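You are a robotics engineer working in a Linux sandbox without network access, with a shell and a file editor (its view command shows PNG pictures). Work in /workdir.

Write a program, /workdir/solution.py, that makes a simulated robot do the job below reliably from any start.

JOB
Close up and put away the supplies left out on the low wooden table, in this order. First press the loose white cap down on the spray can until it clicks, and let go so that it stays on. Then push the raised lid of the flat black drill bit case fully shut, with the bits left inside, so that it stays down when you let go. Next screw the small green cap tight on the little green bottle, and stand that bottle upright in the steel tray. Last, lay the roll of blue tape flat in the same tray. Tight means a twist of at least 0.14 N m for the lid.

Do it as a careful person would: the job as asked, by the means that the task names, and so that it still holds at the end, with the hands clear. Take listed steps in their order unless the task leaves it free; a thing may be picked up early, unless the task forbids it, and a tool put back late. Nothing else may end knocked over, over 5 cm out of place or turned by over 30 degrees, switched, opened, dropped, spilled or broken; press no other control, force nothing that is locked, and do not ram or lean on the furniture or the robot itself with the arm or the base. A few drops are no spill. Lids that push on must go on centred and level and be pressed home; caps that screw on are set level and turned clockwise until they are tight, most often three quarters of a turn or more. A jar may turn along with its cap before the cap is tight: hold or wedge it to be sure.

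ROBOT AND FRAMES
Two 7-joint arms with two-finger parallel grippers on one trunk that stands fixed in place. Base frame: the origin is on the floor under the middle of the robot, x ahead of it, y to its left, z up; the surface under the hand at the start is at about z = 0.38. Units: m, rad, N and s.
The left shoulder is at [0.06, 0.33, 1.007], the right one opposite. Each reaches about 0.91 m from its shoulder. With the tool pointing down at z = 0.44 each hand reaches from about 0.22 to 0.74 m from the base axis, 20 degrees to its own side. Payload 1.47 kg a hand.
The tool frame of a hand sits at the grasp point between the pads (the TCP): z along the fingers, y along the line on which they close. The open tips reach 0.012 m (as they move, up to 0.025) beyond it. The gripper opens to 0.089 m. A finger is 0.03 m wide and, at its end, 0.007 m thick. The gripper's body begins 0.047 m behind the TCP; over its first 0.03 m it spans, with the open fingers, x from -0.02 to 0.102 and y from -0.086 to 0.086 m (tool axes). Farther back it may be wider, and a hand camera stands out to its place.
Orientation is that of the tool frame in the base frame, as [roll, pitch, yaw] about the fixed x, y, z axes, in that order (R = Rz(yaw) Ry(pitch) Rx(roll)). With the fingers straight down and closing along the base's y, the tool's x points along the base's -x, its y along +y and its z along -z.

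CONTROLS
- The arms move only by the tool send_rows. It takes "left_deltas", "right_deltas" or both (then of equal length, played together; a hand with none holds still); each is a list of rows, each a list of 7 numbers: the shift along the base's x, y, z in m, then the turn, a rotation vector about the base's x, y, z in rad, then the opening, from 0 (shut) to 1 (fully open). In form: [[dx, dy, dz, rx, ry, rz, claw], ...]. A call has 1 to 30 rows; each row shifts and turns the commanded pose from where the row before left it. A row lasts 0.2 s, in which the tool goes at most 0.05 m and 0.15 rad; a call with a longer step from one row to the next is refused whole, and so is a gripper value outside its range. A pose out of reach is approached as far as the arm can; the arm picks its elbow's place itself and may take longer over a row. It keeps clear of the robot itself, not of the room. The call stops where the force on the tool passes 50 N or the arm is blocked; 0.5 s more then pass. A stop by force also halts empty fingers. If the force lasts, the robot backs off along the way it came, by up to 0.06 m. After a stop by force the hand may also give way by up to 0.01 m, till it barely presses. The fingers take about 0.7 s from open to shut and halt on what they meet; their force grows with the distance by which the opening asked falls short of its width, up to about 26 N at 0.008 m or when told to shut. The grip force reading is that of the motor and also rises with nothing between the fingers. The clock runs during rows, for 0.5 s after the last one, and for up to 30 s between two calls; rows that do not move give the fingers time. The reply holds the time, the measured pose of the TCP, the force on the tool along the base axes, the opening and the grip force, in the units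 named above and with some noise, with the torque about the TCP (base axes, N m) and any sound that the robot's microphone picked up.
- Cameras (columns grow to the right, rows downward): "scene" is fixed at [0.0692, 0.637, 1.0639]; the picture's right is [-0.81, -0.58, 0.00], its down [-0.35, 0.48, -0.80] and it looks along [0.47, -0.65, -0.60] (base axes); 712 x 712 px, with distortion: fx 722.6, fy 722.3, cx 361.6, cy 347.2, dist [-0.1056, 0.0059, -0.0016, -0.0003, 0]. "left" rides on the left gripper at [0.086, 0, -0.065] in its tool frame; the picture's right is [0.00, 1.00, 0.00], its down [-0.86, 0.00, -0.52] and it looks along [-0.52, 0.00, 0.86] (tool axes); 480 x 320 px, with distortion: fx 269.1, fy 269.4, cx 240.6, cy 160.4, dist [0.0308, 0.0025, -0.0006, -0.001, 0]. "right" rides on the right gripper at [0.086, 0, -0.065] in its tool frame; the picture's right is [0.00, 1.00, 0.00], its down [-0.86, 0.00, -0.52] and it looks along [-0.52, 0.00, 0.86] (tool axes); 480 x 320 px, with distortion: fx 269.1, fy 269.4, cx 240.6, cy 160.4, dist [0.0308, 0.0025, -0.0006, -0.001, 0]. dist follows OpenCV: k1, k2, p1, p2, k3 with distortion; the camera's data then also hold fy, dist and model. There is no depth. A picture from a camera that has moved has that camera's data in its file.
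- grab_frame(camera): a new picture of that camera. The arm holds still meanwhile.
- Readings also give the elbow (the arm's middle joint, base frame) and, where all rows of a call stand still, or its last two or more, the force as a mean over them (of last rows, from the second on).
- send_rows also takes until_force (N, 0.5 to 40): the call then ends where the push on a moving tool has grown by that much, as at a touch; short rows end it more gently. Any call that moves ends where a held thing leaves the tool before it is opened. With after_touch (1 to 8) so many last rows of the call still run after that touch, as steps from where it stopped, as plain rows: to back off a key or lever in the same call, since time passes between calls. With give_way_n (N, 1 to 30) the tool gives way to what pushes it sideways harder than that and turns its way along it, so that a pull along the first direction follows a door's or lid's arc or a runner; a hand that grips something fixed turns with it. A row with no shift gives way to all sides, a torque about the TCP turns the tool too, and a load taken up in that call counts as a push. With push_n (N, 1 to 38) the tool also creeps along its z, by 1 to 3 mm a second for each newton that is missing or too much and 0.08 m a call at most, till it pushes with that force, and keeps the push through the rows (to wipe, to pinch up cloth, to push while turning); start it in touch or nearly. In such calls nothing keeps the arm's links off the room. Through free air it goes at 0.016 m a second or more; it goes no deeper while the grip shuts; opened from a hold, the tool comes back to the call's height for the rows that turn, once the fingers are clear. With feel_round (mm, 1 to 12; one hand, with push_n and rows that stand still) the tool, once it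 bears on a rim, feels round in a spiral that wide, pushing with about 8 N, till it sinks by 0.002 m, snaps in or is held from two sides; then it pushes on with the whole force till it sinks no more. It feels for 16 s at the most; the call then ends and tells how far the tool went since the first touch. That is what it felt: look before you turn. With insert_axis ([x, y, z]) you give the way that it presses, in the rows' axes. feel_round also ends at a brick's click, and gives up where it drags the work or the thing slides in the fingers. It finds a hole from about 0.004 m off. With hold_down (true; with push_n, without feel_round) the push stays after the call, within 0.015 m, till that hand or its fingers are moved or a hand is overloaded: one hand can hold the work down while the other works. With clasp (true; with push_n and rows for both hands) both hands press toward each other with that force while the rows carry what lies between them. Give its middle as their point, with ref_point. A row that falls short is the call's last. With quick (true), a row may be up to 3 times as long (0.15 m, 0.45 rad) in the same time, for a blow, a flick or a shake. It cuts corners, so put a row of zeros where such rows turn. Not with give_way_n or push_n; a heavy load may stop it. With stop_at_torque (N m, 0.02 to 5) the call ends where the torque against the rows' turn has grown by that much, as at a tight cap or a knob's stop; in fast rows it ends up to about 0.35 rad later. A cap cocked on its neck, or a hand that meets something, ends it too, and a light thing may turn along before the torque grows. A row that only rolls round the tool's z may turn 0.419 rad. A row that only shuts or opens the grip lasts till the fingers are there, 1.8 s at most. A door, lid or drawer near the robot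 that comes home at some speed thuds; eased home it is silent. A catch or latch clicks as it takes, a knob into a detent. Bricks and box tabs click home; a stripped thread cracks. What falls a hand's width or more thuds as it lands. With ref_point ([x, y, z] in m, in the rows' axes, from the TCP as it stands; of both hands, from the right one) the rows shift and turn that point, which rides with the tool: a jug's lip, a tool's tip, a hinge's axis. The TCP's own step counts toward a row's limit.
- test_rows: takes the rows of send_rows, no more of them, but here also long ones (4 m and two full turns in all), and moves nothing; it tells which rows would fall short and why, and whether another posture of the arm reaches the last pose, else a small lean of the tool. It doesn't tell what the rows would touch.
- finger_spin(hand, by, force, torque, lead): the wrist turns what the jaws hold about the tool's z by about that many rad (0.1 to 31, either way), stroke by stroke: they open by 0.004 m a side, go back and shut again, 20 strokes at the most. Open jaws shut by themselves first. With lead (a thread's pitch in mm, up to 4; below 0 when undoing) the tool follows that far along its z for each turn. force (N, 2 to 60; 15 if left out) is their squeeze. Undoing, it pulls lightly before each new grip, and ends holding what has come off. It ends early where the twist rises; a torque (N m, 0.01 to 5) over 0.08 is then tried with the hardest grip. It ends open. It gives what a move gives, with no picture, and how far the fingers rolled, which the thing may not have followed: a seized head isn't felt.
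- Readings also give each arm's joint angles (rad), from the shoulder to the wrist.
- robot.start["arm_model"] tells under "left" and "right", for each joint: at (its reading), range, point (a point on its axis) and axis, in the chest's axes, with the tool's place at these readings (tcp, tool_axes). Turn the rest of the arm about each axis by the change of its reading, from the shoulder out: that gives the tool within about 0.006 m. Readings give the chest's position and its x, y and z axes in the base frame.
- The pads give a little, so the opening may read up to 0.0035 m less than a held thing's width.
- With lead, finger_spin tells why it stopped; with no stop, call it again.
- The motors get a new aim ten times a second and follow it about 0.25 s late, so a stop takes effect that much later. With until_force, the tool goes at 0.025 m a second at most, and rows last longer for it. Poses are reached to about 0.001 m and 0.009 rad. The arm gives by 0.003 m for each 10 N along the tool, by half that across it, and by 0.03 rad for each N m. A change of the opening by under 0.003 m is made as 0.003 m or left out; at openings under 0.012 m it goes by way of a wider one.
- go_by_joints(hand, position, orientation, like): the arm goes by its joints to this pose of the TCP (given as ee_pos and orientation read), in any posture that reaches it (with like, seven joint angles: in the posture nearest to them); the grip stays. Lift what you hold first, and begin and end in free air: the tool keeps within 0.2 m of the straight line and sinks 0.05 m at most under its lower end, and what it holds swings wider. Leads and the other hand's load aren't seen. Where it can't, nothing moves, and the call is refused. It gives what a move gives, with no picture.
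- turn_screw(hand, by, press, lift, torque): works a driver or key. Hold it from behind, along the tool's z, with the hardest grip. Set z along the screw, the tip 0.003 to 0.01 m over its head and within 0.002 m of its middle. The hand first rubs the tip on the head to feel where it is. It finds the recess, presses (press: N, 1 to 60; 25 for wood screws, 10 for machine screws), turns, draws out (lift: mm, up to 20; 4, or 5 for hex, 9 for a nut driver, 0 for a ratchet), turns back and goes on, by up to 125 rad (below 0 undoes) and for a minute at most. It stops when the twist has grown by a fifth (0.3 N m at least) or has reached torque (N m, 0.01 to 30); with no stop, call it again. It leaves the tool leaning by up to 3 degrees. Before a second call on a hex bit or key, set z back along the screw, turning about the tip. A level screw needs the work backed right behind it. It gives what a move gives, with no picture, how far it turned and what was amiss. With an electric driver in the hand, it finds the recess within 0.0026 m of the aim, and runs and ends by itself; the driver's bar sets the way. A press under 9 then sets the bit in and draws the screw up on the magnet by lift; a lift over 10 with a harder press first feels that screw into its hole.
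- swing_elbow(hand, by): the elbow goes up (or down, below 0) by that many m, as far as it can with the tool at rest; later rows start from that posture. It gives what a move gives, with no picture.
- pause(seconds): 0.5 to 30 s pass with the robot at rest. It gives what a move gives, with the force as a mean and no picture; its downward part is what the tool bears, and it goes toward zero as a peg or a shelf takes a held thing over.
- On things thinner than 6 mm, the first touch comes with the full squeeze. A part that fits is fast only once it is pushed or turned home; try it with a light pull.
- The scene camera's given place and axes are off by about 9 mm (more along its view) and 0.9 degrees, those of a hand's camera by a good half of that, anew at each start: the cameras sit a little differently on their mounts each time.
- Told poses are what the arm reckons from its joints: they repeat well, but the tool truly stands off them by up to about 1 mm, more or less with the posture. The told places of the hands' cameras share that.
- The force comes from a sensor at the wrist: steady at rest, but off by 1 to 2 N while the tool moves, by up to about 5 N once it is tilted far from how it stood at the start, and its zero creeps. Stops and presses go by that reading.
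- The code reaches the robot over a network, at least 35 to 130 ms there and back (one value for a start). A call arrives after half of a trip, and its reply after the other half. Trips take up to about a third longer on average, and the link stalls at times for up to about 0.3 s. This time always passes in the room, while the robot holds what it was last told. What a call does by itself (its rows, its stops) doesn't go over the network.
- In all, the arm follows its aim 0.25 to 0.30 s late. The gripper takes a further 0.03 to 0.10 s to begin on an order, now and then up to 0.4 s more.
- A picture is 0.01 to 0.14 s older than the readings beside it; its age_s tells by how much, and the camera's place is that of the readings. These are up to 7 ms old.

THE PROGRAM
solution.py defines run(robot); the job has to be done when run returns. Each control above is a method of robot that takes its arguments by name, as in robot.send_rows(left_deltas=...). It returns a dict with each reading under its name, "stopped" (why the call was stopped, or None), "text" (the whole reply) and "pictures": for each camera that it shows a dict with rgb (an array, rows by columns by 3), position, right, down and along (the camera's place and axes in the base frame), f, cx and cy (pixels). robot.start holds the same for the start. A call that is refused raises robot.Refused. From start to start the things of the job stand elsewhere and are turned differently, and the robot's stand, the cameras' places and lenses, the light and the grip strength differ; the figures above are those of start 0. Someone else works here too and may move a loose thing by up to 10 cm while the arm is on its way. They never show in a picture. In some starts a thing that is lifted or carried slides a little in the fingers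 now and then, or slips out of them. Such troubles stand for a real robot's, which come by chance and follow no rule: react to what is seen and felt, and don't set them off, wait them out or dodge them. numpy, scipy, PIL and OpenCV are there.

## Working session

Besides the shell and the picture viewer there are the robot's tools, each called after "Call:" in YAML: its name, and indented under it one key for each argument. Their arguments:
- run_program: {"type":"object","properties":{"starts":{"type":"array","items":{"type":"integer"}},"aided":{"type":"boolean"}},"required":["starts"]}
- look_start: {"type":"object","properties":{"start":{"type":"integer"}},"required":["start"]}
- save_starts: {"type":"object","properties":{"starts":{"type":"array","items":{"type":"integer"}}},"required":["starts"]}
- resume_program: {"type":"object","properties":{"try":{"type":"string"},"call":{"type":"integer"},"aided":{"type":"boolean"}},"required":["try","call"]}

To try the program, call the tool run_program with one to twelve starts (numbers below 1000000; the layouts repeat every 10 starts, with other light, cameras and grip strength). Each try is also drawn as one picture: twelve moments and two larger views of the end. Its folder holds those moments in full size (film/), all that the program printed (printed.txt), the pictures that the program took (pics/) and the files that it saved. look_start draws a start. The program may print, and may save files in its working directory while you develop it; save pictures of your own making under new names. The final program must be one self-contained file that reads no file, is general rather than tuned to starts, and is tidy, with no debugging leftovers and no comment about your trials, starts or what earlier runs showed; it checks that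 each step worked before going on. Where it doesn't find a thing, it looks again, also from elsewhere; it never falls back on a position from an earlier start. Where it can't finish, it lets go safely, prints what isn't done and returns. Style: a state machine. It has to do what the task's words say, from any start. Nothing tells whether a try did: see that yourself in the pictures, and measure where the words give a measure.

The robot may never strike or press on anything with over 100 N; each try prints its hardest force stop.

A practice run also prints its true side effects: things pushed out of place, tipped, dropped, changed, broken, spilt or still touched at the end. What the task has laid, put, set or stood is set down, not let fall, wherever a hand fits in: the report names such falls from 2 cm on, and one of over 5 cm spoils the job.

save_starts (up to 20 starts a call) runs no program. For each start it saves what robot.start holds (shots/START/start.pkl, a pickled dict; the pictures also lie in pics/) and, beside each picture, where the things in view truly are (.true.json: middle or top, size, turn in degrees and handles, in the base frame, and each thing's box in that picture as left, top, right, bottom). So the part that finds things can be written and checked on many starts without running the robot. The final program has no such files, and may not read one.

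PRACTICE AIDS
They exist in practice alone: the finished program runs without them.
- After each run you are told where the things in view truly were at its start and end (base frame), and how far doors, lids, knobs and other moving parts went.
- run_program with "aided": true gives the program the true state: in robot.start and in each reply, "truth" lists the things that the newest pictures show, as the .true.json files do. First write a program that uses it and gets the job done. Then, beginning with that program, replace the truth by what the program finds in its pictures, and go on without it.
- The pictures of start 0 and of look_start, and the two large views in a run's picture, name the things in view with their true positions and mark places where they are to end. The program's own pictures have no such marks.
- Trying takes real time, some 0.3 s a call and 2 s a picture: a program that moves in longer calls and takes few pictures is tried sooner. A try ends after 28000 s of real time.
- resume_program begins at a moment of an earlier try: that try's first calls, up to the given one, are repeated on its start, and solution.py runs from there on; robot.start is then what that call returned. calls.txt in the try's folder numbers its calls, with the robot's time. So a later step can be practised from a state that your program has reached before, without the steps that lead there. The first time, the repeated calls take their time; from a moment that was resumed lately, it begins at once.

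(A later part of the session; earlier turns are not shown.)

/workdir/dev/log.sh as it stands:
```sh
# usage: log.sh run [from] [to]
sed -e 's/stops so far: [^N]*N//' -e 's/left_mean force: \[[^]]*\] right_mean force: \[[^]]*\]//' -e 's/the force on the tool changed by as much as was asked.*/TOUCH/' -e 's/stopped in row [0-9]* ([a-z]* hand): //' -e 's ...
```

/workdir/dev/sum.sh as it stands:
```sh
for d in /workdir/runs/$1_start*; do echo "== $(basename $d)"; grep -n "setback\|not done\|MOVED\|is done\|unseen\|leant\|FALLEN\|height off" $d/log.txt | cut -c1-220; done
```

Call:
run_program:
  starts: [300,301,302,303,304,305,306,307,308,309,318,313]

```text
start 300: the program ran to its end; ended at 812 s after 441 calls; force stops 0; side effects: none; picture: runs/049_start300/film.png
truly, at the start (base frame, m): spray can middle [0.383, -0.396, 0.469], turned 67.0 degrees; drill bit case lid middle [0.545, 0.01, 0.428], turned to 100.0 degrees (shut 0.0, open 120.0); empty oil bottle middle [0.7, 0.169, 0.444], turned -156.0 degrees; bolt dish top [0.311, 0.009, 0.384], turned -5.0 degrees; insulating tape middle [0.409, 0.137, 0.389], turned -175.0 degrees; lid middle [0.28, -0.17, 0.406], turned -90.0 degrees; lid middle [0.57, 0.25, 0.388], turned -90.0 degrees; drill bit case middle [0.51, 0.01, 0.39], turned -90.0 degrees; drill bit middle [0.524, 0.01, 0.387], turned -90.0 degrees; drill bit middle [0.51, 0.015, 0.387], turned -90.0 degrees; drill bit middle [0.496, 0.02, 0.387], turned -90.0 degrees; parts tray middle [0.311, 0.009, 0.392], turned -5.0 degrees; job sheet middle [0.556, 0.136, 0.381], its own corners [[0.511, 0.214, 0.38], [0.466, 0.119, 0.381], [0.6, 0.057, 0.38], [0.645, 0.152, 0.38]], 100% lying open; box bolt middle [0.324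, 0.049, 0.39], turned -40.0 degrees; box bolt middle [0.274, 0.051, 0.39], turned 31.0 degrees
truly, at the end (base frame, m): spray can middle [0.383, -0.396, 0.469], turned 67.0 degrees; drill bit case lid middle [0.545, 0.01, 0.428], turned to 100.0 degrees (shut 0.0, open 120.0); empty oil bottle middle [0.7, 0.169, 0.444], turned -156.0 degrees; bolt dish top [0.311, 0.009, 0.384], turned -5.0 degrees; insulating tape middle [0.409, 0.137, 0.389], turned -175.0 degrees; lid middle [0.57, 0.25, 0.388], turned -90.0 degrees
truly, parts that move: drill bit case lid turns from 0 (shut) to 120 (open) degrees: 100 at the start, 100 to 100 on the way, 100 at the end

start 301: the program ran to its end; ended at 456 s after 315 calls; force stops 0; side effects: none; picture: runs/049_start301/film.png
truly, at the start (base frame, m): spray can middle [0.518, -0.203, 0.469], turned -45.0 degrees; drill bit case lid middle [0.545, 0.01, 0.428], turned to 100.0 degrees (shut 0.0, open 120.0); empty oil bottle middle [0.678, -0.028, 0.444], turned 129.0 degrees; bolt dish top [0.311, -0.003, 0.384], turned 83.0 degrees; insulating tape middle [0.43, 0.12, 0.389], turned -90.0 degrees; lid middle [0.28, -0.17, 0.406], turned -90.0 degrees; drill bit case middle [0.51, 0.01, 0.39], turned -90.0 degrees; drill bit middle [0.524, 0.01, 0.387], turned -90.0 degrees; lid middle [0.57, 0.25, 0.388], turned -90.0 degrees; drill bit middle [0.51, 0.015, 0.387], turned -90.0 degrees; drill bit middle [0.496, 0.02, 0.387], turned -90.0 degrees; parts tray middle [0.311, -0.003, 0.392], turned 83.0 degrees; job sheet middle [0.556, 0.136, 0.381], its own corners [[0.511, 0.214, 0.38], [0.466, 0.119, 0.381], [0.6, 0.057, 0.38], [0.645, 0.152, 0.38]], 100% lying open; box bolt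 middle [0.265, -0.038, 0.39], turned 48.0 degrees; box bolt middle [0.271, 0.011, 0.39], turned 48.0 degrees
truly, at the end (base frame, m): spray can middle [0.518, -0.203, 0.469], turned -45.0 degrees; drill bit case lid middle [0.512, 0.008, 0.403], turned to -0.0 degrees (shut 0.0, open 120.0); empty oil bottle middle [0.316, -0.047, 0.448], turned 131.0 degrees; bolt dish top [0.311, -0.003, 0.384], turned 83.0 degrees; insulating tape middle [0.316, 0.021, 0.393], turned 128.0 degrees; lid middle [0.518, -0.203, 0.553], turned 13.0 degrees; lid middle [0.316, -0.047, 0.508], turned -146.0 degrees
truly, parts that move: drill bit case lid turns from 0 (shut) to 120 (open) degrees: 100 at the start, -0 to 100 on the way, -0 at the end

start 302: the program ran to its end; ended at 441 s after 319 calls; force stops 0; side effects: none; picture: runs/049_start302/film.png
truly, at the start (base frame, m): spray can middle [0.37, -0.26, 0.469], turned -153.0 degrees; drill bit case lid middle [0.595, 0.06, 0.428], turned to 100.0 degrees (shut 0.0, open 120.0); empty oil bottle middle [0.72, 0.187, 0.444], turned -28.0 degrees; bolt dish top [0.405, 0.012, 0.384], turned -177.0 degrees; insulating tape middle [0.432, 0.17, 0.389], turned 88.0 degrees; lid middle [0.33, -0.12, 0.406], turned -90.0 degrees; drill bit middle [0.546, 0.07, 0.387], turned -90.0 degrees; parts tray middle [0.405, 0.012, 0.392], turned -177.0 degrees; drill bit middle [0.56, 0.065, 0.387], turned -90.0 degrees; job sheet middle [0.606, 0.185, 0.381], its own corners [[0.561, 0.264, 0.38], [0.516, 0.169, 0.381], [0.651, 0.107, 0.38], [0.695, 0.202, 0.38]], 100% lying open; box bolt middle [0.447, -0.027, 0.39], turned 147.0 degrees; drill bit case middle [0.56, 0.06, 0.39], turned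 -90.0 degrees; box bolt middle [0.397, -0.03, 0.39], turned 148.0 degrees; drill bit middle [0.574, 0.06, 0.387], turned -90.0 degrees; lid middle [0.62, 0.3, 0.388], turned -90.0 degrees
truly, at the end (base frame, m): spray can middle [0.37, -0.261, 0.469], turned -153.0 degrees; drill bit case lid middle [0.562, 0.058, 0.403], turned to -0.0 degrees (shut 0.0, open 120.0); empty oil bottle middle [0.449, 0.023, 0.448], turned -36.0 degrees; bolt dish top [0.405, 0.012, 0.384], turned -177.0 degrees; insulating tape middle [0.378, 0.015, 0.393], turned 132.0 degrees; lid middle [0.37, -0.261, 0.553], turned -90.0 degrees; seat lock hook middle [0.4, 0.69, 0.724], slid to -0.0 (shut 0.0, open 0.012)
truly, parts that move: drill bit case lid turns from 0 (shut) to 120 (open) degrees: 100 at the start, -0 to 100 on the way, -0 at the end; seat lock hook slides from 0 (shut) to 12 (open) mm: -0 at the start, -0 to -0 on the way, -0 at the end

start 303: the program ran to its end; ended at 433 s after 313 calls; force stops 0; side effects: none; picture: runs/049_start303/film.png
truly, at the start (base frame, m): spray can middle [0.337, -0.251, 0.469], turned 43.0 degrees; drill bit case lid middle [0.545, 0.11, 0.428], turned to 100.0 degrees (shut 0.0, open 120.0); empty oil bottle middle [0.709, 0.258, 0.444], turned 143.0 degrees; bolt dish top [0.417, -0.084, 0.384], turned -74.0 degrees; insulating tape middle [0.43, 0.22, 0.389], turned -90.0 degrees; box bolt middle [0.459, -0.082, 0.39], turned -109.0 degrees; parts tray middle [0.417, -0.084, 0.392], turned -74.0 degrees; lid middle [0.57, 0.35, 0.388], turned -90.0 degrees; box bolt middle [0.445, -0.034, 0.39], turned -109.0 degrees; lid middle [0.28, -0.07, 0.406], turned -90.0 degrees; job sheet middle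 [0.556, 0.235, 0.381], its own corners [[0.511, 0.314, 0.38], [0.466, 0.219, 0.381], [0.601, 0.157, 0.38], [0.645, 0.252, 0.38]], 100% lying open
truly, at the end (base frame, m): spray can middle [0.336, -0.251, 0.469], turned 43.0 degrees; drill bit case lid middle [0.512, 0.109, 0.403], turned to -0.0 degrees (shut 0.0, open 120.0); empty oil bottle middle [0.397, -0.046, 0.448], turned 151.0 degrees; bolt dish top [0.417, -0.084, 0.384], turned -74.0 degrees; insulating tape middle [0.414, -0.11, 0.393], turned 20.0 degrees; lid middle [0.336, -0.251, 0.553], turned -89.0 degrees; lid middle [0.397, -0.046, 0.508], turned -119.0 degrees; parts tray middle [0.417, -0.084, 0.392], turned -74.0 degrees; box bolt middle [0.459, -0.082, 0.39], turned -109.0 degrees; box bolt middle [0.445, -0.034, 0.39], turned -109.0 degrees
truly, parts that move: drill bit case lid turns from 0 (shut) to 120 (open) degrees: 100 at the start, -0 to 100 on the way, -0 at the end

start 304: the program ran to its end; ended at 421 s after 314 calls; force stops 0; side effects: none; picture: runs/049_start304/film.png
truly, at the start (base frame, m): spray can middle [0.568, -0.135, 0.469], turned -37.0 degrees; drill bit case lid middle [0.545, 0.06, 0.428], turned to 100.0 degrees (shut 0.0, open 120.0); empty oil bottle middle [0.656, 0.106, 0.444], turned -82.0 degrees; bolt dish top [0.346, 0.022, 0.384], turned -79.0 degrees; insulating tape middle [0.43, 0.17, 0.389], turned -90.0 degrees; lid middle [0.57, 0.3, 0.388], turned -90.0 degrees; lid middle [0.28, -0.12, 0.406], turned -90.0 degrees; job sheet middle [0.556, 0.185, 0.381], its own corners [[0.511, 0.264, 0.38], [0.466, 0.169, 0.381], [0.601, 0.107, 0.38], [0.645, 0.202, 0.38]], 100% lying open; box bolt middle [0.388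, 0.021, 0.39], turned -114.0 degrees; parts tray middle [0.346, 0.022, 0.392], turned -79.0 degrees; drill bit middle [0.496, 0.07, 0.387], turned -90.0 degrees; box bolt middle [0.379, 0.07, 0.39], turned -114.0 degrees; drill bit case middle [0.51, 0.06, 0.39], turned -90.0 degrees; drill bit middle [0.51, 0.065, 0.387], turned -90.0 degrees; seat lock hook middle [0.35, 0.69, 0.724], slid to -0.0 (shut 0.0, open 0.012); drill bit middle [0.524, 0.06, 0.387], turned -90.0 degrees
truly, at the end (base frame, m): spray can middle [0.567, -0.133, 0.469], turned -37.0 degrees; drill bit case lid middle [0.511, 0.063, 0.403], turned to -0.0 degrees (shut 0.0, open 120.0); empty oil bottle middle [0.329, 0.062, 0.448], turned -74.0 degrees; bolt dish top [0.346, 0.022, 0.384], turned -79.0 degrees; insulating tape middle [0.345, 0.0, 0.393], turned -38.0 degrees; seat lock hook middle [0.35, 0.69, 0.724], slid to -0.0 (shut 0.0, open 0.012); lid middle [0.567, -0.133, 0.553], turned -48.0 degrees; lid middle [0.329, 0.062, 0.508], turned -148.0 degrees
truly, parts that move: drill bit case lid turns from 0 (shut) to 120 (open) degrees: 100 at the start, -0 to 100 on the way, -0 at the end; seat lock hook slides from 0 (shut) to 12 (open) mm: -0 at the start, -0 to -0 on the way, -0 at the end

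start 305: the program ran to its end; ended at 454 s after 318 calls; force stops 0; side effects: none; picture: runs/049_start305/film.png
truly, at the start (base frame, m): spray can middle [0.597, -0.023, 0.469], turned -78.0 degrees; drill bit case lid middle [0.545, 0.06, 0.428], turned to 100.0 degrees (shut 0.0, open 120.0); empty oil bottle middle [0.656, 0.16, 0.444], turned 107.0 degrees; bolt dish top [0.356, 0.036, 0.384], turned 92.0 degrees; insulating tape middle [0.43, 0.17, 0.389], turned -90.0 degrees; lid middle [0.28, -0.12, 0.406], turned -90.0 degrees; lid middle [0.57, 0.3, 0.388], turned -90.0 degrees; box bolt middle [0.317, -0.006, 0.39], turned 57.0 degrees; parts tray middle [0.356, 0.036, 0.392], turned 92.0 degrees; drill bit case middle [0.51, 0.06, 0.39], turned -90.0 degrees; drill bit middle [0.524, 0.06, 0.387], turned -90.0 degrees; box bolt middle [0.314, 0.044, 0.39], turned 57.0 degrees; drill bit middle [0.51, 0.065, 0.387], turned -90.0 degrees; drill bit middle [0.496, 0.07, 0.387], turned -90.0 degrees; job sheet middle [0.556, 0.186, 0.381], its own corners [[0.511, 0.264, 0.38], [0.466, 0.169, 0.381], [0.6, 0.107, 0.38], [0.645, 0.202, 0.38]], 100% lying open
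truly, at the end (base frame, m): spray can middle [0.597, -0.022, 0.469], turned -78.0 degrees; drill bit case lid middle [0.51, 0.06, 0.403], turned to -0.0 degrees (shut 0.0, open 120.0); empty oil bottle middle [0.367, -0.007, 0.448], turned -21.0 degrees; bolt dish top [0.356, 0.036, 0.384], turned 92.0 degrees; insulating tape middle [0.361, 0.064, 0.393], turned 39.0 degrees; lid middle [0.367, -0.007, 0.508], turned -73.0 degrees; lid middle [0.597, -0.022, 0.553], turned 23.0 degrees
truly, parts that move: drill bit case lid turns from 0 (shut) to 120 (open) degrees: 100 at the start, -0 to 100 on the way, -0 at the end

start 306: the program ran to its end; ended at 413 s after 308 calls; force stops 0; side effects: none; picture: runs/049_start306/film.png
truly, at the start (base frame, m): spray can middle [0.498, -0.139, 0.469], turned 89.0 degrees; drill bit case lid middle [0.545, 0.01, 0.428], turned to 100.0 degrees (shut 0.0, open 120.0); empty oil bottle middle [0.685, 0.08, 0.444], turned 95.0 degrees; bolt dish top [0.29, -0.02, 0.384], turned -91.0 degrees; insulating tape middle [0.419, 0.006, 0.389], turned -74.0 degrees; lid middle [0.57, 0.25, 0.388], turned -90.0 degrees; job sheet middle [0.556, 0.136, 0.381], its own corners [[0.511, 0.214, 0.38], [0.466, 0.119, 0.381], [0.6, 0.057, 0.38], [0.645, 0.152, 0.38]], 100% lying open; drill bit middle [0.496, 0.02, 0.387], turned -90.0 degrees; drill bit middle [0.51, 0.015, 0.387], turned -90.0 degrees; drill bit middle [0.524, 0.01, 0.387], turned -90.0 degrees; drill bit case middle [0.51, 0.01, 0.39], turned -90.0 degrees; lid middle [0.28, -0.17, 0.406], turned -90.0 degrees; box bolt middle [0.332, 0.02, 0.39], turned -126.0 degrees
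truly, at the end (base frame, m): spray can middle [0.498, -0.139, 0.469], turned 89.0 degrees; drill bit case lid middle [0.512, 0.008, 0.403], turned to -0.0 degrees (shut 0.0, open 120.0); empty oil bottle middle [0.282, 0.024, 0.448], turned 119.0 degrees; bolt dish top [0.29, -0.02, 0.384], turned -91.0 degrees; insulating tape middle [0.29, -0.055, 0.393], turned 167.0 degrees; lid middle [0.498, -0.139, 0.553], turned -91.0 degrees; lid middle [0.282, 0.024, 0.508], turned -136.0 degrees
truly, parts that move: drill bit case lid turns from 0 (shut) to 120 (open) degrees: 100 at the start, -0 to 100 on the way, -0 at the end

start 307: the program ran to its end; ended at 438 s after 311 calls; force stops 0; side effects: none; picture: runs/049_start307/film.png
truly, at the start (base frame, m): spray can middle [0.46, -0.164, 0.469], turned -158.0 degrees; drill bit case lid middle [0.545, 0.11, 0.428], turned to 100.0 degrees (shut 0.0, open 120.0); empty oil bottle middle [0.726, 0.166, 0.444], turned -2.0 degrees; bolt dish top [0.374, 0.085, 0.384], turned 81.0 degrees; insulating tape middle [0.43, 0.22, 0.389], turned -90.0 degrees; box bolt middle [0.335, 0.101, 0.39], turned 46.0 degrees; lid middle [0.28, -0.07, 0.406], turned -90.0 degrees; parts tray middle [0.374, 0.085, 0.392], turned 81.0 degrees; box bolt middle [0.327, 0.051, 0.39], turned 46.0 degrees; drill bit middle [0.496, 0.12, 0.387], turned -90.0 degrees
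truly, at the end (base frame, m): spray can middle [0.46, -0.166, 0.469], turned -158.0 degrees; drill bit case lid middle [0.511, 0.109, 0.403], turned to -0.0 degrees (shut 0.0, open 120.0); empty oil bottle middle [0.377, 0.04, 0.448], turned -34.0 degrees; bolt dish top [0.374, 0.085, 0.384], turned 81.0 degrees; insulating tape middle [0.383, 0.114, 0.393], turned 29.0 degrees; lid middle [0.46, -0.166, 0.553], turned 11.0 degrees; lid middle [0.377, 0.04, 0.508], turned -142.0 degrees
truly, parts that move: drill bit case lid turns from 0 (shut) to 120 (open) degrees: 100 at the start, -0 to 100 on the way, -0 at the end

start 308: the program ran to its end; ended at 408 s after 307 calls; force stops 0; side effects: none; picture: runs/049_start308/film.png
truly, at the start (base frame, m): spray can middle [0.598, -0.285, 0.469], turned -28.0 degrees; drill bit case lid middle [0.545, -0.19, 0.428], turned to 100.0 degrees (shut 0.0, open 120.0); empty oil bottle middle [0.726, -0.116, 0.444], turned 1.0 degrees; bolt dish top [0.361, -0.234, 0.384], turned 147.0 degrees; insulating tape middle [0.395, -0.079, 0.389], turned -22.0 degrees; lid middle [0.28, -0.37, 0.406], turned -90.0 degrees; box bolt middle [0.372, -0.291, 0.39], turned 112.0 degrees; box bolt middle [0.331, -0.263, 0.39], turned 112.0 degrees; parts tray middle [0.361, -0.234, 0.392], turned 147.0 degrees; lid middle [0.57, 0.05, 0.388], turned -90.0 degrees; job sheet middle [0.556, -0.065, 0.381], its own corners [[0.511, 0.014, 0.38], [0.466, -0.081, 0.381], [0.6, -0.143, 0.38], [0.645, -0.048, 0.38]], 100% lying open; drill bit case middle [0.51, -0.19, 0.39], turned -90.0 degrees; drill bit middle [0.524, -0.19, 0.387], turned -90.0 degrees; drill bit middle [0.51, -0.185, 0.387],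 turned -90.0 degrees; drill bit middle [0.496, -0.18, 0.387], turned -90.0 degrees
truly, at the end (base frame, m): spray can middle [0.598, -0.285, 0.469], turned -28.0 degrees; drill bit case lid middle [0.511, -0.189, 0.403], turned to -0.0 degrees (shut 0.0, open 120.0); empty oil bottle middle [0.402, -0.248, 0.448], turned 11.0 degrees; bolt dish top [0.361, -0.234, 0.384], turned 147.0 degrees; insulating tape middle [0.335, -0.217, 0.393], turned -116.0 degrees; lid middle [0.402, -0.248, 0.508], turned -129.0 degrees; lid middle [0.598, -0.285, 0.553], turned 39.0 degrees; box bolt middle [0.372, -0.291, 0.39], turned 112.0 degrees; box bolt middle [0.331, -0.263, 0.39], turned 112.0 degrees; parts tray middle [0.361, -0.234, 0.392], turned 147.0 degrees
truly, parts that move: drill bit case lid turns from 0 (shut) to 120 (open) degrees: 100 at the start, -0 to 100 on the way, -0 at the end

start 309: the program ran to its end; ended at 425 s after 310 calls; force stops 0; side effects: none; picture: runs/049_start309/film.png
truly, at the start (base frame, m): spray can middle [0.502, -0.241, 0.469], turned 53.0 degrees; drill bit case lid middle [0.545, 0.01, 0.428], turned to 100.0 degrees (shut 0.0, open 120.0); empty oil bottle middle [0.665, 0.084, 0.444], turned -69.0 degrees; bolt dish top [0.299, -0.017, 0.384], turned -21.0 degrees; insulating tape middle [0.43, 0.12, 0.389], turned -90.0 degrees; lid middle [0.28, -0.17, 0.406], turned -90.0 degrees; lid middle [0.57, 0.25, 0.388], turned -90.0 degrees; job sheet middle [0.556, 0.135, 0.381], its own corners [[0.511, 0.214, 0.38], [0.466, 0.119, 0.381], [0.6, 0.057, 0.38], [0.645, 0.152, 0.38]], 100% lying open; drill bit case middle [0.51, 0.01, 0.39], turned -90.0 degrees; drill bit middle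 [0.524, 0.01, 0.387], turned -90.0 degrees; drill bit middle [0.51, 0.015, 0.387], turned -90.0 degrees; drill bit middle [0.496, 0.02, 0.387], turned -90.0 degrees; parts tray middle [0.299, -0.017, 0.392], turned -21.0 degrees; box bolt middle [0.322, 0.018, 0.39], turned -56.0 degrees
truly, at the end (base frame, m): spray can middle [0.501, -0.241, 0.469], turned 54.0 degrees; drill bit case lid middle [0.512, 0.008, 0.403], turned to -0.0 degrees (shut 0.0, open 120.0); empty oil bottle middle [0.255, -0.01, 0.448], turned 68.0 degrees; bolt dish top [0.299, -0.017, 0.384], turned -21.0 degrees; insulating tape middle [0.326, -0.032, 0.393], turned -98.0 degrees; lid middle [0.501, -0.241, 0.553], turned 23.0 degrees; lid middle [0.255, -0.01, 0.508], turned -17.0 degrees
truly, parts that move: drill bit case lid turns from 0 (shut) to 120 (open) degrees: 100 at the start, -0 to 100 on the way, -0 at the end

start 318: the program ran to its end; ended at 432 s after 306 calls; force stops 0; side effects: none; picture: runs/049_start318/film.png
truly, at the start (base frame, m): spray can middle [0.598, -0.285, 0.469], turned -28.0 degrees; drill bit case lid middle [0.545, -0.19, 0.428], turned to 100.0 degrees (shut 0.0, open 120.0); empty oil bottle middle [0.726, -0.116, 0.444], turned 1.0 degrees; bolt dish top [0.361, -0.234, 0.384], turned 147.0 degrees; insulating tape middle [0.395, -0.079, 0.389], turned -21.0 degrees; lid middle [0.57, 0.05, 0.388], turned -90.0 degrees; job sheet middle [0.556, -0.064, 0.381], its own corners [[0.511, 0.014, 0.38], [0.466, -0.081, 0.381], [0.6, -0.143, 0.38], [0.645, -0.048, 0.38]], 100% lying open; drill bit middle [0.496, -0.18, 0.387], turned -90.0 degrees; drill bit middle [0.51, -0.185, 0.387], turned -90.0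 degrees; drill bit middle [0.524, -0.19, 0.387], turned -90.0 degrees; drill bit case middle [0.51, -0.19, 0.39], turned -90.0 degrees; lid middle [0.28, -0.37, 0.406], turned -90.0 degrees; box bolt middle [0.372, -0.291, 0.39], turned 112.0 degrees; seat lock hook middle [0.35, 0.44, 0.724], slid to -0.0 (shut 0.0, open 0.012); box bolt middle [0.331, -0.263, 0.39], turned 112.0 degrees; parts tray middle [0.361, -0.234, 0.392], turned 147.0 degrees
truly, at the end (base frame, m): spray can middle [0.598, -0.285, 0.469], turned -28.0 degrees; drill bit case lid middle [0.51, -0.19, 0.403], turned to -0.0 degrees (shut 0.0, open 120.0); empty oil bottle middle [0.403, -0.251, 0.448], turned -20.0 degrees; bolt dish top [0.361, -0.234, 0.384], turned 147.0 degrees; insulating tape middle [0.336, -0.217, 0.393], turned -12.0 degrees; seat lock hook middle [0.35, 0.44, 0.724], slid to -0.0 (shut 0.0, open 0.012); lid middle [0.403, -0.251, 0.508], turned -154.0 degrees; lid middle [0.598, -0.285, 0.553], turned 39.0 degrees; box bolt middle [0.372, -0.291, 0.39], turned 112.0 degrees; box bolt middle [0.331, -0.263, 0.39], turned 112.0 degrees; parts tray middle [0.361, -0.234, 0.392], turned 147.0 degrees; fuel cap middle [0.35, 0.588, 0.714], turned -90.0 degrees
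truly, parts that move: drill bit case lid turns from 0 (shut) to 120 (open) degrees: 100 at the start, -0 to 100 on the way, -0 at the end; seat lock hook slides from 0 (shut) to 12 (open) mm: -0 at the start, -0 to -0 on the way, -0 at the end

start 313: the program ran to its end; ended at 440 s after 315 calls; force stops 0; side effects: none; picture: runs/049_start313/film.png
truly, at the start (base frame, m): spray can middle [0.337, -0.251, 0.469], turned 43.0 degrees; drill bit case lid middle [0.545, 0.11, 0.428], turned to 100.0 degrees (shut 0.0, open 120.0); empty oil bottle middle [0.709, 0.258, 0.444], turned 143.0 degrees; bolt dish top [0.417, -0.084, 0.384], turned -74.0 degrees; insulating tape middle [0.43, 0.22, 0.389], turned -90.0 degrees; box bolt middle [0.459, -0.082, 0.39], turned -109.0 degrees; parts tray middle [0.417, -0.084, 0.392], turned -74.0 degrees; box bolt middle [0.445, -0.034, 0.39], turned -109.0 degrees; lid middle [0.28, -0.07, 0.406], turned -90.0 degrees; job sheet middle [0.556, 0.235, 0.381], its own corners [[0.511, 0.314, 0.38], [0.466, 0.219, 0.381], [0.601, 0.157, 0.38], [0.645, 0.252, 0.38]], 100% lying open; lid middle [0.57, 0.35, 0.388], turned -90.0 degrees; drill bit middle [0.496, 0.12, 0.387], turned -90.0 degrees; drill bit middle [0.51, 0.115, 0.387], turned -90.0 degrees; drill bit middle [0.524, 0.11, 0.387], turned -90.0 degrees; drill bit case middle [0.51, 0.11, 0.39], turned -90.0 degrees
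truly, at the end (base frame, m): spray can middle [0.337, -0.25, 0.469], turned 43.0 degrees; drill bit case lid middle [0.512, 0.109, 0.403], turned to -0.0 degrees (shut 0.0, open 120.0); empty oil bottle middle [0.395, -0.046, 0.448], turned 147.0 degrees; bolt dish top [0.417, -0.084, 0.384], turned -74.0 degrees; insulating tape middle [0.427, -0.117, 0.393], turned -61.0 degrees; lid middle [0.337, -0.25, 0.553], turned -89.0 degrees; seat lock hook middle [0.35, 0.74, 0.724], slid to -0.0 (shut 0.0, open 0.012); lid middle [0.395, -0.046, 0.508], turned -121.0 degrees; parts tray middle [0.417, -0.084, 0.392], turned -74.0 degrees; box bolt middle [0.459, -0.082, 0.39], turned -109.0 degrees; box bolt middle [0.445, -0.034, 0.39], turned -109.0 degrees
truly, parts that move: drill bit case lid turns from 0 (shut) to 120 (open) degrees: 100 at the start, -0 to 100 on the way, -0 at the end; seat lock hook slides from 0 (shut) to 12 (open) mm: -0 at the start, -0 to -0 on the way, -0 at the end
```

```bash
cd /workdir/dev; sh sum.sh 049
```

```text
== 049_start300
87:  setback (note) unwind spray can
97:  setback: the white cap slipped from the fingers
153:  setback: the white cap is not to be seen
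209:  setback (note) unwind white cap
212:  setback (note) relay white cap
213:  setback (note) unwind white cap
218:  setback: no clear way to the white cap
273:  setback (note) unwind white cap
279:  setback (note) relay white cap
280:  setback (note) unwind white cap
285:  setback: no clear way to the white cap
343:  setback (note) unwind white cap
346:  setback (note) relay white cap
347:  setback (note) unwind white cap
352:  setback: no clear way to the white cap
409:  setback: the white cap is not to be seen
461:  setback: the white cap is not to be seen
517:  setback (note) unwind white cap
520:  setback (note) relay white cap
521:  setback (note) unwind white cap
526:  setback: no clear way to the white cap
534:not done: the white cap is not on the can
535:not done: the white cap is not pressed home
536:not done: the drill bit case is not shut
537:not done: the green cap is not tight on the bottle
538:not done: the bottle does not stand in the tray
539:not done: the tape does not lie in the tray
== 049_start301
413:the job is done
== 049_start302
326:    MOVED tape [0.4315 0.1704 0.38  ] [0.4069 0.1087 0.38  ]
415:the job is done
== 049_start303
410:the job is done
== 049_start304
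408:the job is done
== 049_start305
411:the job is done
== 049_start306
403:the job is done
== 049_start307
402:the job is done
== 049_start308
397:the job is done
== 049_start309
407:the job is done
== 049_start313
411:the job is done
== 049_start318
399:the job is done
```

```bash
cd /workdir; ls; ls runs | tail -20; sh dev/log.sh 049_start300 50 170
```

```text
__pycache__
dev
pics
runs
shots
solution.py
start0
047_start173
047_start174
047_start175
047_start177
048_start180
048_start181
048_start185
048_start188
049_start300
049_start301
049_start302
049_start303
049_start304
049_start305
049_start306
049_start307
049_start308
049_start309
049_start313
049_start318
50 SEE tray reach 0.65 [0.3092 0.009  0.38  ] yaw -0.08  [0.63] 
51 SEE spray can reach 0.65 [ 0.3816 -0.3978  0.38  ]   [0.61 1.   0.75] 
52 SEE bottle reach 0.65 [0.7001 0.1694 0.38  ]   [0.7  1.   0.77] 
53 SEE drill bit case reach 0.65 [0.5094 0.0097 0.38  ] yaw -0.00  [0.78 0.43 0.31 0.3  0.41 0.43 1.   0.47 0.51 0.36 0.26 0.31 0.27 0.24 0.04] 
54 SEE tape reach 0.65 [0.4081 0.1369 0.38  ]   [0.87] 
55 SEE green cap reach 0.65 [0.5694 0.2501 0.38  ]   [0.79] 
56 SEE white cap reach 0.65 [ 0.2781 -0.1709  0.38  ]   [0.71] 
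57 bolts [ 3.1339 13.684 ] [[-0.03799999999999999,-0.019999999999999976],[0.008000000000000049,0.03000000000000007]]
58 fetch white cap
59 try right cost 1.45 [ 0.2781 -0.1709  0.418  -2.7     0.3   ]
60 r 87.4 [0.2787,-0.172,0.6394] yaw -2.70 tilt 0.30 F [0.6,-0.1,-0.1] Tz -0.03 o 0.0887 q [0.2,0.5,0.3,2.6,-0.4,0.3,0.4]
61 r 88.9 [0.2793,-0.1714,0.4876] yaw -2.70 tilt 0.30 F [1.1,-0.2,0.5] Tz -0.04 o 0.0887 q [0.5,1.1,0.0,2.3,-0.5,0.1,0.5]
62 look 10
63 SEE white cap reach 0.012 [ 0.2784 -0.1719  0.38  ]   [0.58] 
64 r 91.5 [0.2783,-0.1729,0.4524] yaw -2.70 tilt 0.30 F [0.4,0.0,0.1] Tz -0.01 o 0.0887 q [0.5,1.2,0.0,2.2,-0.5,0.0,0.5]
65 look 11
66 SEE white cap reach 0.008 [ 0.2765 -0.1738  0.38  ]   [0.52] 
67 r 94.1 [0.2772,-0.1747,0.4171] yaw -2.70 tilt 0.30 F [0.5,-0.2,-0.3] Tz -0.02 o 0.0887 q [0.5,1.3,0.0,2.1,-0.5,-0.0,0.5]
68 look 12
69 SEE white cap reach 0.008 [ 0.2783 -0.1721  0.38  ]   [0.39] 
70 r 95.3 [0.2787,-0.1731,0.4173] yaw -2.70 tilt 0.30 F [0.6,-0.5,0.2] Tz -0.04 o 0.0887 q [0.5,1.3,0.0,2.1,-0.5,0.0,0.5]
71 r 97.1 [0.2791,-0.1728,0.4187] yaw -2.70 tilt 0.30 F [1.2,-0.9,3.5] Tz -0.02 o 0.0587 q [0.5,1.3,0.0,2.1,-0.5,0.0,0.5]
72 look 13
73 HELD white cap 0.48 [-0.4  0.4  0. ] lean 0.00 
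74 r 98.6 [0.2784,-0.1721,0.4428] yaw -2.70 tilt 0.30 F [0.2,0.0,-0.3] Tz -0.02 o 0.0587 q [0.5,1.3,0.0,2.2,-0.5,0.0,0.5]
75 look 14
76 HELD white cap 0.45 [ 0.2  0.1 -0.4] lean 0.00 
77 fit white cap
78 try right cost 0.67 [ 0.3809 -0.3977  0.5661 -0.9     0.3   ]
79 try right cost 0.80 [ 0.381  -0.3975  0.5661 -1.35    0.3   ]
80 try right cost 0.86 [ 0.381  -0.398   0.5661 -0.45    0.3   ]
81 try right cost 1.17 [ 0.3811 -0.3982  0.5661  0.      0.3   ]
82 try right cost 1.48 [ 0.3812 -0.3972  0.5661 -1.8     0.3   ]
83 try right cost 3.03 [ 0.3817 -0.3972  0.5661 -2.7     0.3   ]
84 try right cost 3.15 [ 0.3817 -0.3984  0.5661 -5.4     0.3   ]
85 try right cost 3.37 [ 0.382  -0.3982  0.5661 -4.8     0.3   ]
86 try right cost 4.17 [ 0.3815 -0.3971  0.5661 -2.25    0.3   ]
87 setback (note) unwind spray can
88 r 128.3 [0.3909,-0.3108,0.7799] yaw -0.48 tilt 0.01 F [0.3,-0.4,-0.2] Tz 0.0 o 0.0583 q [-0.6,-0.1,0.7,2.7,0.1,0.4,-2.7]
89 l 129.6 [0.4199,0.2509,0.7596] yaw 0.33 tilt 0.21 F [0.0,-0.3,-0.5] Tz -0.02 o 0.0887 q [-0.3,0.2,0.5,2.5,-0.0,0.7,-2.6]
90 r 131.3 [0.4206,-0.2105,0.7595] yaw -0.22 tilt 0.20 F [0.1,-0.3,0.0] Tz -0.01 o 0.0587 q [-0.5,0.3,0.7,2.4,-0.2,0.7,-2.5]
91 take up [-0.487  0.316  0.74   2.417 -0.187  0.679 -2.515] [-0.233   0.2585  0.5     2.4225 -0.0467  0.6687 -2.6105]
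92 r 132.6 [0.4202,-0.2106,0.7597] yaw -0.22 tilt 0.20 F [0.4,-0.4,-0.2] Tz -0.03 o 0.0587 q [-0.2,0.3,0.5,2.4,-0.0,0.7,-2.6]
93 r 133.5 [0.4203,-0.2102,0.7606] yaw -0.23 tilt 0.20 F [0.5,-0.3,-0.5] Tz -0.02 o 0.0587 q [-0.2,0.3,0.5,2.4,-0.1,0.7,-2.6]
94 l 135.8 [0.3908,0.3506,0.7801] yaw 0.61 tilt 0.01 F [-0.2,0.1,-0.1] Tz 0.01 o 0.0887 q [-0.4,-0.1,0.4,2.7,0.1,0.4,-2.6]
95 try right cost 0.53 [ 0.3809 -0.3978  0.5661 -0.75    0.3   ]
96 r 138.2 [0.393,-0.3381,0.6692] yaw -0.59 tilt 0.14 F [-0.1,0.2,-0.2] Tz -0.01 o 0.0 q [0.3,0.5,-0.4,2.7,-0.6,-0.2,-2.0] heard: thud the held thing left the tool; the commanded pose is now the measured one
97 setback: the white cap slipped from the fingers
98 recover
99 l 139.9 [0.3895,0.3505,0.7801] yaw 0.61 tilt 0.01 F [-0.3,-0.1,0.0] Tz 0.0 o 0.0887 q [-0.4,-0.1,0.4,2.7,0.1,0.4,-2.6] heard: thud
100 r 140.7 [0.393,-0.3376,0.6692] yaw -0.59 tilt 0.13 F [-0.1,0.2,0.2] Tz 0.0 o 0.012 q [0.3,0.5,-0.4,2.7,-0.6,-0.2,-2.0]
101 l 141.6 [0.3895,0.3505,0.7802] yaw 0.61 tilt 0.01 F [-0.3,0.1,0.1] Tz 0.0 o 0.0887 q [-0.4,-0.1,0.4,2.7,0.1,0.4,-2.6]
102 r 143.2 [0.3898,-0.3097,0.7798] yaw -0.49 tilt 0.00 F [0.6,0.0,-0.4] Tz -0.01 o 0.012 q [-0.4,-0.1,0.4,2.8,0.1,0.4,-2.6]
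103 r 144.7 [0.3898,-0.3097,0.7798] yaw -0.49 tilt 0.00 F [0.5,-0.1,-0.4] Tz 0.0 o 0.0883 q [-0.4,-0.1,0.4,2.7,0.1,0.4,-2.6]
104 survey
105 l 146.0 [0.42,0.2506,0.7601] yaw 0.33 tilt 0.01 F [-0.1,0.1,0.1] Tz 0.01 o 0.0887 q [-0.3,0.1,0.5,2.6,-0.2,0.4,-2.5]
106 take up [-0.293  0.138  0.483  2.613 -0.154  0.415 -2.48 ] [-0.3401  0.2282  0.5     2.4624 -0.024   0.655  -2.6286]
107 l 147.2 [0.42,0.2509,0.7599] yaw 0.33 tilt 0.20 F [-0.3,0.0,-0.8] Tz 0.0 o 0.0887 q [-0.3,0.2,0.5,2.5,-0.0,0.7,-2.6]
108 l 148.1 [0.42,0.2509,0.7599] yaw 0.33 tilt 0.20 F [-0.4,-0.1,-0.9] Tz 0.0 o 0.0887 q [-0.3,0.2,0.5,2.5,-0.0,0.7,-2.6]
109 look 15
110 r 149.6 [0.42,-0.2097,0.7601] yaw -0.23 tilt 0.00 F [0.1,-0.4,0.2] Tz -0.01 o 0.0883 q [-0.2,0.2,0.5,2.6,-0.2,0.4,-2.4]
111 take up [-0.206  0.171  0.499  2.573 -0.204  0.429 -2.435] [-0.233   0.2585  0.5     2.4225 -0.0467  0.6687 -2.6105]
112 r 150.8 [0.4202,-0.2109,0.7604] yaw -0.23 tilt 0.20 F [0.6,0.0,0.3] Tz -0.01 o 0.0883 q [-0.3,0.3,0.5,2.4,-0.1,0.7,-2.6]
113 r 151.7 [0.4195,-0.2098,0.7592] yaw -0.23 tilt 0.20 F [0.3,-0.3,0.1] Tz -0.01 o 0.0883 q [-0.3,0.3,0.5,2.4,-0.1,0.7,-2.6]
114 look 16
115 r 153.3 [0.3903,-0.3102,0.7797] yaw -0.49 tilt 0.00 F [0.7,0.3,0.2] Tz 0.0 o 0.0883 q [-0.4,-0.1,0.5,2.8,0.1,0.4,-2.6]
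116 try left cost 0.25 [ 0.55   0.145  0.74  -0.011 -0.05 ]
117 l 155.4 [0.5501,0.1445,0.7398] yaw -0.01 tilt 0.06 F [-0.1,-0.5,-0.4] Tz -0.01 o 0.0887 q [-0.1,0.6,0.4,2.0,-0.4,0.7,-2.5]
118 look 17
119 try left cost 0.65 [ 0.45    0.105   0.74    1.5767 -0.3   ]
120 l 159.3 [0.4512,0.1051,0.7404] yaw 1.58 tilt 0.30 F [-0.6,-0.3,1.2] Tz 0.03 o 0.0887 q [-0.1,0.4,0.5,2.4,0.3,0.3,-1.5]
121 look 18
122 try left cost 0.48 [ 0.55   0.145  0.74   3.439 -0.1  ]
123 l 163.7 [0.5509,0.1449,0.7403] yaw -2.84 tilt 0.10 F [-0.9,-0.1,0.1] Tz 0.01 o 0.0887 q [0.8,0.6,-0.4,2.1,0.4,0.5,0.4]
124 look 19
125 l 169.8 [0.4408,0.2364,0.7569] yaw 0.78 tilt 0.18 F [-0.4,-0.3,-0.5] Tz 0.0 o 0.0887 q [-0.0,0.2,0.2,2.4,0.2,0.6,-2.3]
126 l 171.3 [0.4218,0.2525,0.7597] yaw 0.33 tilt 0.20 F [0.0,-0.8,-0.5] Tz -0.03 o 0.0887 q [-0.1,0.2,0.2,2.5,0.1,0.7,-2.7]
127 take up [-0.065  0.211  0.23   2.454  0.075  0.661 -2.707] [-0.3401  0.2282  0.5     2.4624 -0.024   0.655  -2.6286]
128 l 172.5 [0.4193,0.2507,0.7595] yaw 0.33 tilt 0.20 F [-0.1,-0.4,-1.0] Tz -0.01 o 0.0887 q [-0.3,0.2,0.5,2.5,-0.0,0.7,-2.6]
129 l 173.4 [0.4205,0.2508,0.7606] yaw 0.33 tilt 0.20 F [0.0,-0.3,-0.9] Tz -0.01 o 0.0887 q [-0.3,0.2,0.5,2.5,-0.0,0.7,-2.6]
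130 l 174.9 [0.3907,0.3515,0.7807] yaw 0.62 tilt 0.01 F [-0.7,0.0,-0.2] Tz 0.0 o 0.0887 q [-0.5,-0.1,0.4,2.7,0.1,0.4,-2.6]
131 try right cost 0.37 [ 0.33   -0.335   0.74   -0.5685 -0.2   ]
132 r 176.2 [0.3299,-0.3343,0.7401] yaw -0.57 tilt 0.20 F [0.9,0.0,0.2] Tz 0.0 o 0.0883 q [-0.4,0.0,0.4,2.8,0.2,0.5,-2.8]
133 look 20
134 try right cost 0.56 [ 0.39   -0.055   0.74   -1.4053 -0.3   ]
135 r 178.9 [0.39,-0.0547,0.7393] yaw -1.40 tilt 0.30 F [0.5,-0.3,0.3] Tz 0.02 o 0.0883 q [0.1,0.4,0.5,2.5,0.4,0.3,-1.6]
136 look 21
137 try right cost 0.49 [ 0.49   -0.095   0.74   -3.2998 -0.1   ]
138 r 183.4 [0.4902,-0.0955,0.7393] yaw 2.98 tilt 0.10 F [0.4,0.3,-0.1] Tz -0.01 o 0.0883 q [1.0,0.5,-0.5,2.2,0.4,0.4,0.4]
139 look 22
140 r 189.2 [0.4279,-0.1983,0.7571] yaw -0.56 tilt 0.19 F [0.4,0.2,-0.1] Tz -0.01 o 0.0883 q [0.1,0.2,0.2,2.4,0.2,0.6,-2.4]
141 r 190.7 [0.4201,-0.2117,0.7587] yaw -0.23 tilt 0.20 F [0.8,-0.3,-0.1] Tz -0.01 o 0.0883 q [0.1,0.2,0.2,2.4,0.1,0.7,-2.7]
142 take up [ 0.103  0.232  0.173  2.426  0.087  0.663 -2.714] [-0.233   0.2585  0.5     2.4225 -0.0467  0.6687 -2.6105]
143 r 192.2 [0.4202,-0.2108,0.7601] yaw -0.23 tilt 0.20 F [0.5,0.3,0.2] Tz 0.0 o 0.0883 q [-0.2,0.3,0.5,2.4,-0.0,0.7,-2.6]
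144 r 193.1 [0.4199,-0.2093,0.76] yaw -0.23 tilt 0.20 F [0.7,0.0,0.1] Tz -0.01 o 0.0883 q [-0.2,0.3,0.5,2.4,-0.1,0.7,-2.6]
145 r 194.7 [0.3897,-0.3097,0.7795] yaw -0.49 tilt 0.01 F [0.2,0.7,-0.3] Tz -0.01 o 0.0883 q [-0.4,-0.1,0.4,2.8,0.1,0.4,-2.6]
146 SEE tray reach 0.65 [0.309  0.0088 0.38  ] yaw -0.08  [0.61] 
147 SEE spray can reach 0.65 [ 0.3812 -0.3977  0.38  ]   [0.6  1.   0.61] 
148 SEE bottle reach 0.65 [0.7003 0.1696 0.38  ]   [0.72 1.   0.69] 
149 SEE drill bit case reach 0.65 [0.5095 0.0098 0.38  ] yaw -0.00  [0.77 0.4  0.29 0.27 0.37 0.4  1.   0.46 0.49 0.32 0.24 0.28 0.24 0.22 0.05] 
150 SEE tape reach 0.65 [0.4079 0.1367 0.38  ]   [0.86] 
151 SEE green cap reach 0.65 [0.5697 0.2503 0.38  ]   [0.78] 
152 SEE white cap reach 0.65 [ 0.3518 -0.0048  0.384 ]   [0.33] 
153 setback: the white cap is not to be seen
154 recover
155 l 225.6 [0.3911,0.3513,0.7808] yaw 0.61 tilt 0.01 F [-0.3,0.4,-0.4] Tz 0.01 o 0.0887 q [-0.5,-0.1,0.4,2.7,0.1,0.4,-2.6]
156 r 226.5 [0.3896,-0.3096,0.78] yaw -0.49 tilt 0.01 F [0.1,0.4,0.0] Tz -0.01 o 0.0883 q [-0.4,-0.1,0.4,2.8,0.1,0.4,-2.6]
157 l 227.4 [0.3911,0.3513,0.7808] yaw 0.61 tilt 0.01 F [-0.3,0.4,-0.4] Tz 0.01 o 0.0887 q [-0.5,-0.1,0.4,2.7,0.1,0.4,-2.6]
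158 r 228.3 [0.3896,-0.3096,0.78] yaw -0.49 tilt 0.01 F [0.1,0.4,0.1] Tz -0.01 o 0.0883 q [-0.4,-0.1,0.4,2.8,0.1,0.4,-2.6]
159 survey
160 l 230.0 [0.421,0.2507,0.7606] yaw 0.33 tilt 0.01 F [-0.5,0.6,-0.4] Tz 0.0 o 0.0887 q [-0.3,0.1,0.5,2.6,-0.2,0.4,-2.5]
161 take up [-0.312  0.136  0.499  2.62  -0.161  0.401 -2.478] [-0.3401  0.2282  0.5     2.4624 -0.024   0.655  -2.6286]
162 l 231.2 [0.4208,0.2512,0.7602] yaw 0.33 tilt 0.20 F [-0.4,-0.1,-0.8] Tz -0.01 o 0.0887 q [-0.4,0.2,0.5,2.5,-0.0,0.7,-2.6]
163 l 232.1 [0.4191,0.2505,0.7599] yaw 0.33 tilt 0.20 F [-0.2,-0.2,-0.9] Tz 0.0 o 0.0887 q [-0.4,0.2,0.5,2.5,-0.0,0.7,-2.6]
164 look 23
165 r 233.6 [0.4203,-0.2097,0.7597] yaw -0.23 tilt 0.00 F [0.7,0.2,-0.1] Tz -0.01 o 0.0883 q [-0.2,0.2,0.5,2.6,-0.2,0.4,-2.4]
166 take up [-0.204  0.171  0.497  2.576 -0.209  0.422 -2.428] [-0.233   0.2585  0.5     2.4225 -0.0467  0.6687 -2.6105]
167 r 234.9 [0.4202,-0.2104,0.7603] yaw -0.23 tilt 0.20 F [0.5,-0.2,0.1] Tz -0.01 o 0.0883 q [-0.3,0.3,0.5,2.4,-0.1,0.7,-2.6]
168 r 235.8 [0.4201,-0.2106,0.7601] yaw -0.23 tilt 0.20 F [0.4,-0.1,0.2] Tz -0.01 o 0.0883 q [-0.3,0.3,0.5,2.4,-0.1,0.7,-2.6]
169 look 24
170 r 238.3 [0.3909,-0.3088,0.78] yaw -0.48 tilt 0.00 F [0.4,0.4,0.1] Tz -0.01 o 0.0883 q [-0.4,-0.1,0.5,2.7,0.1,0.4,-2.6]
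```

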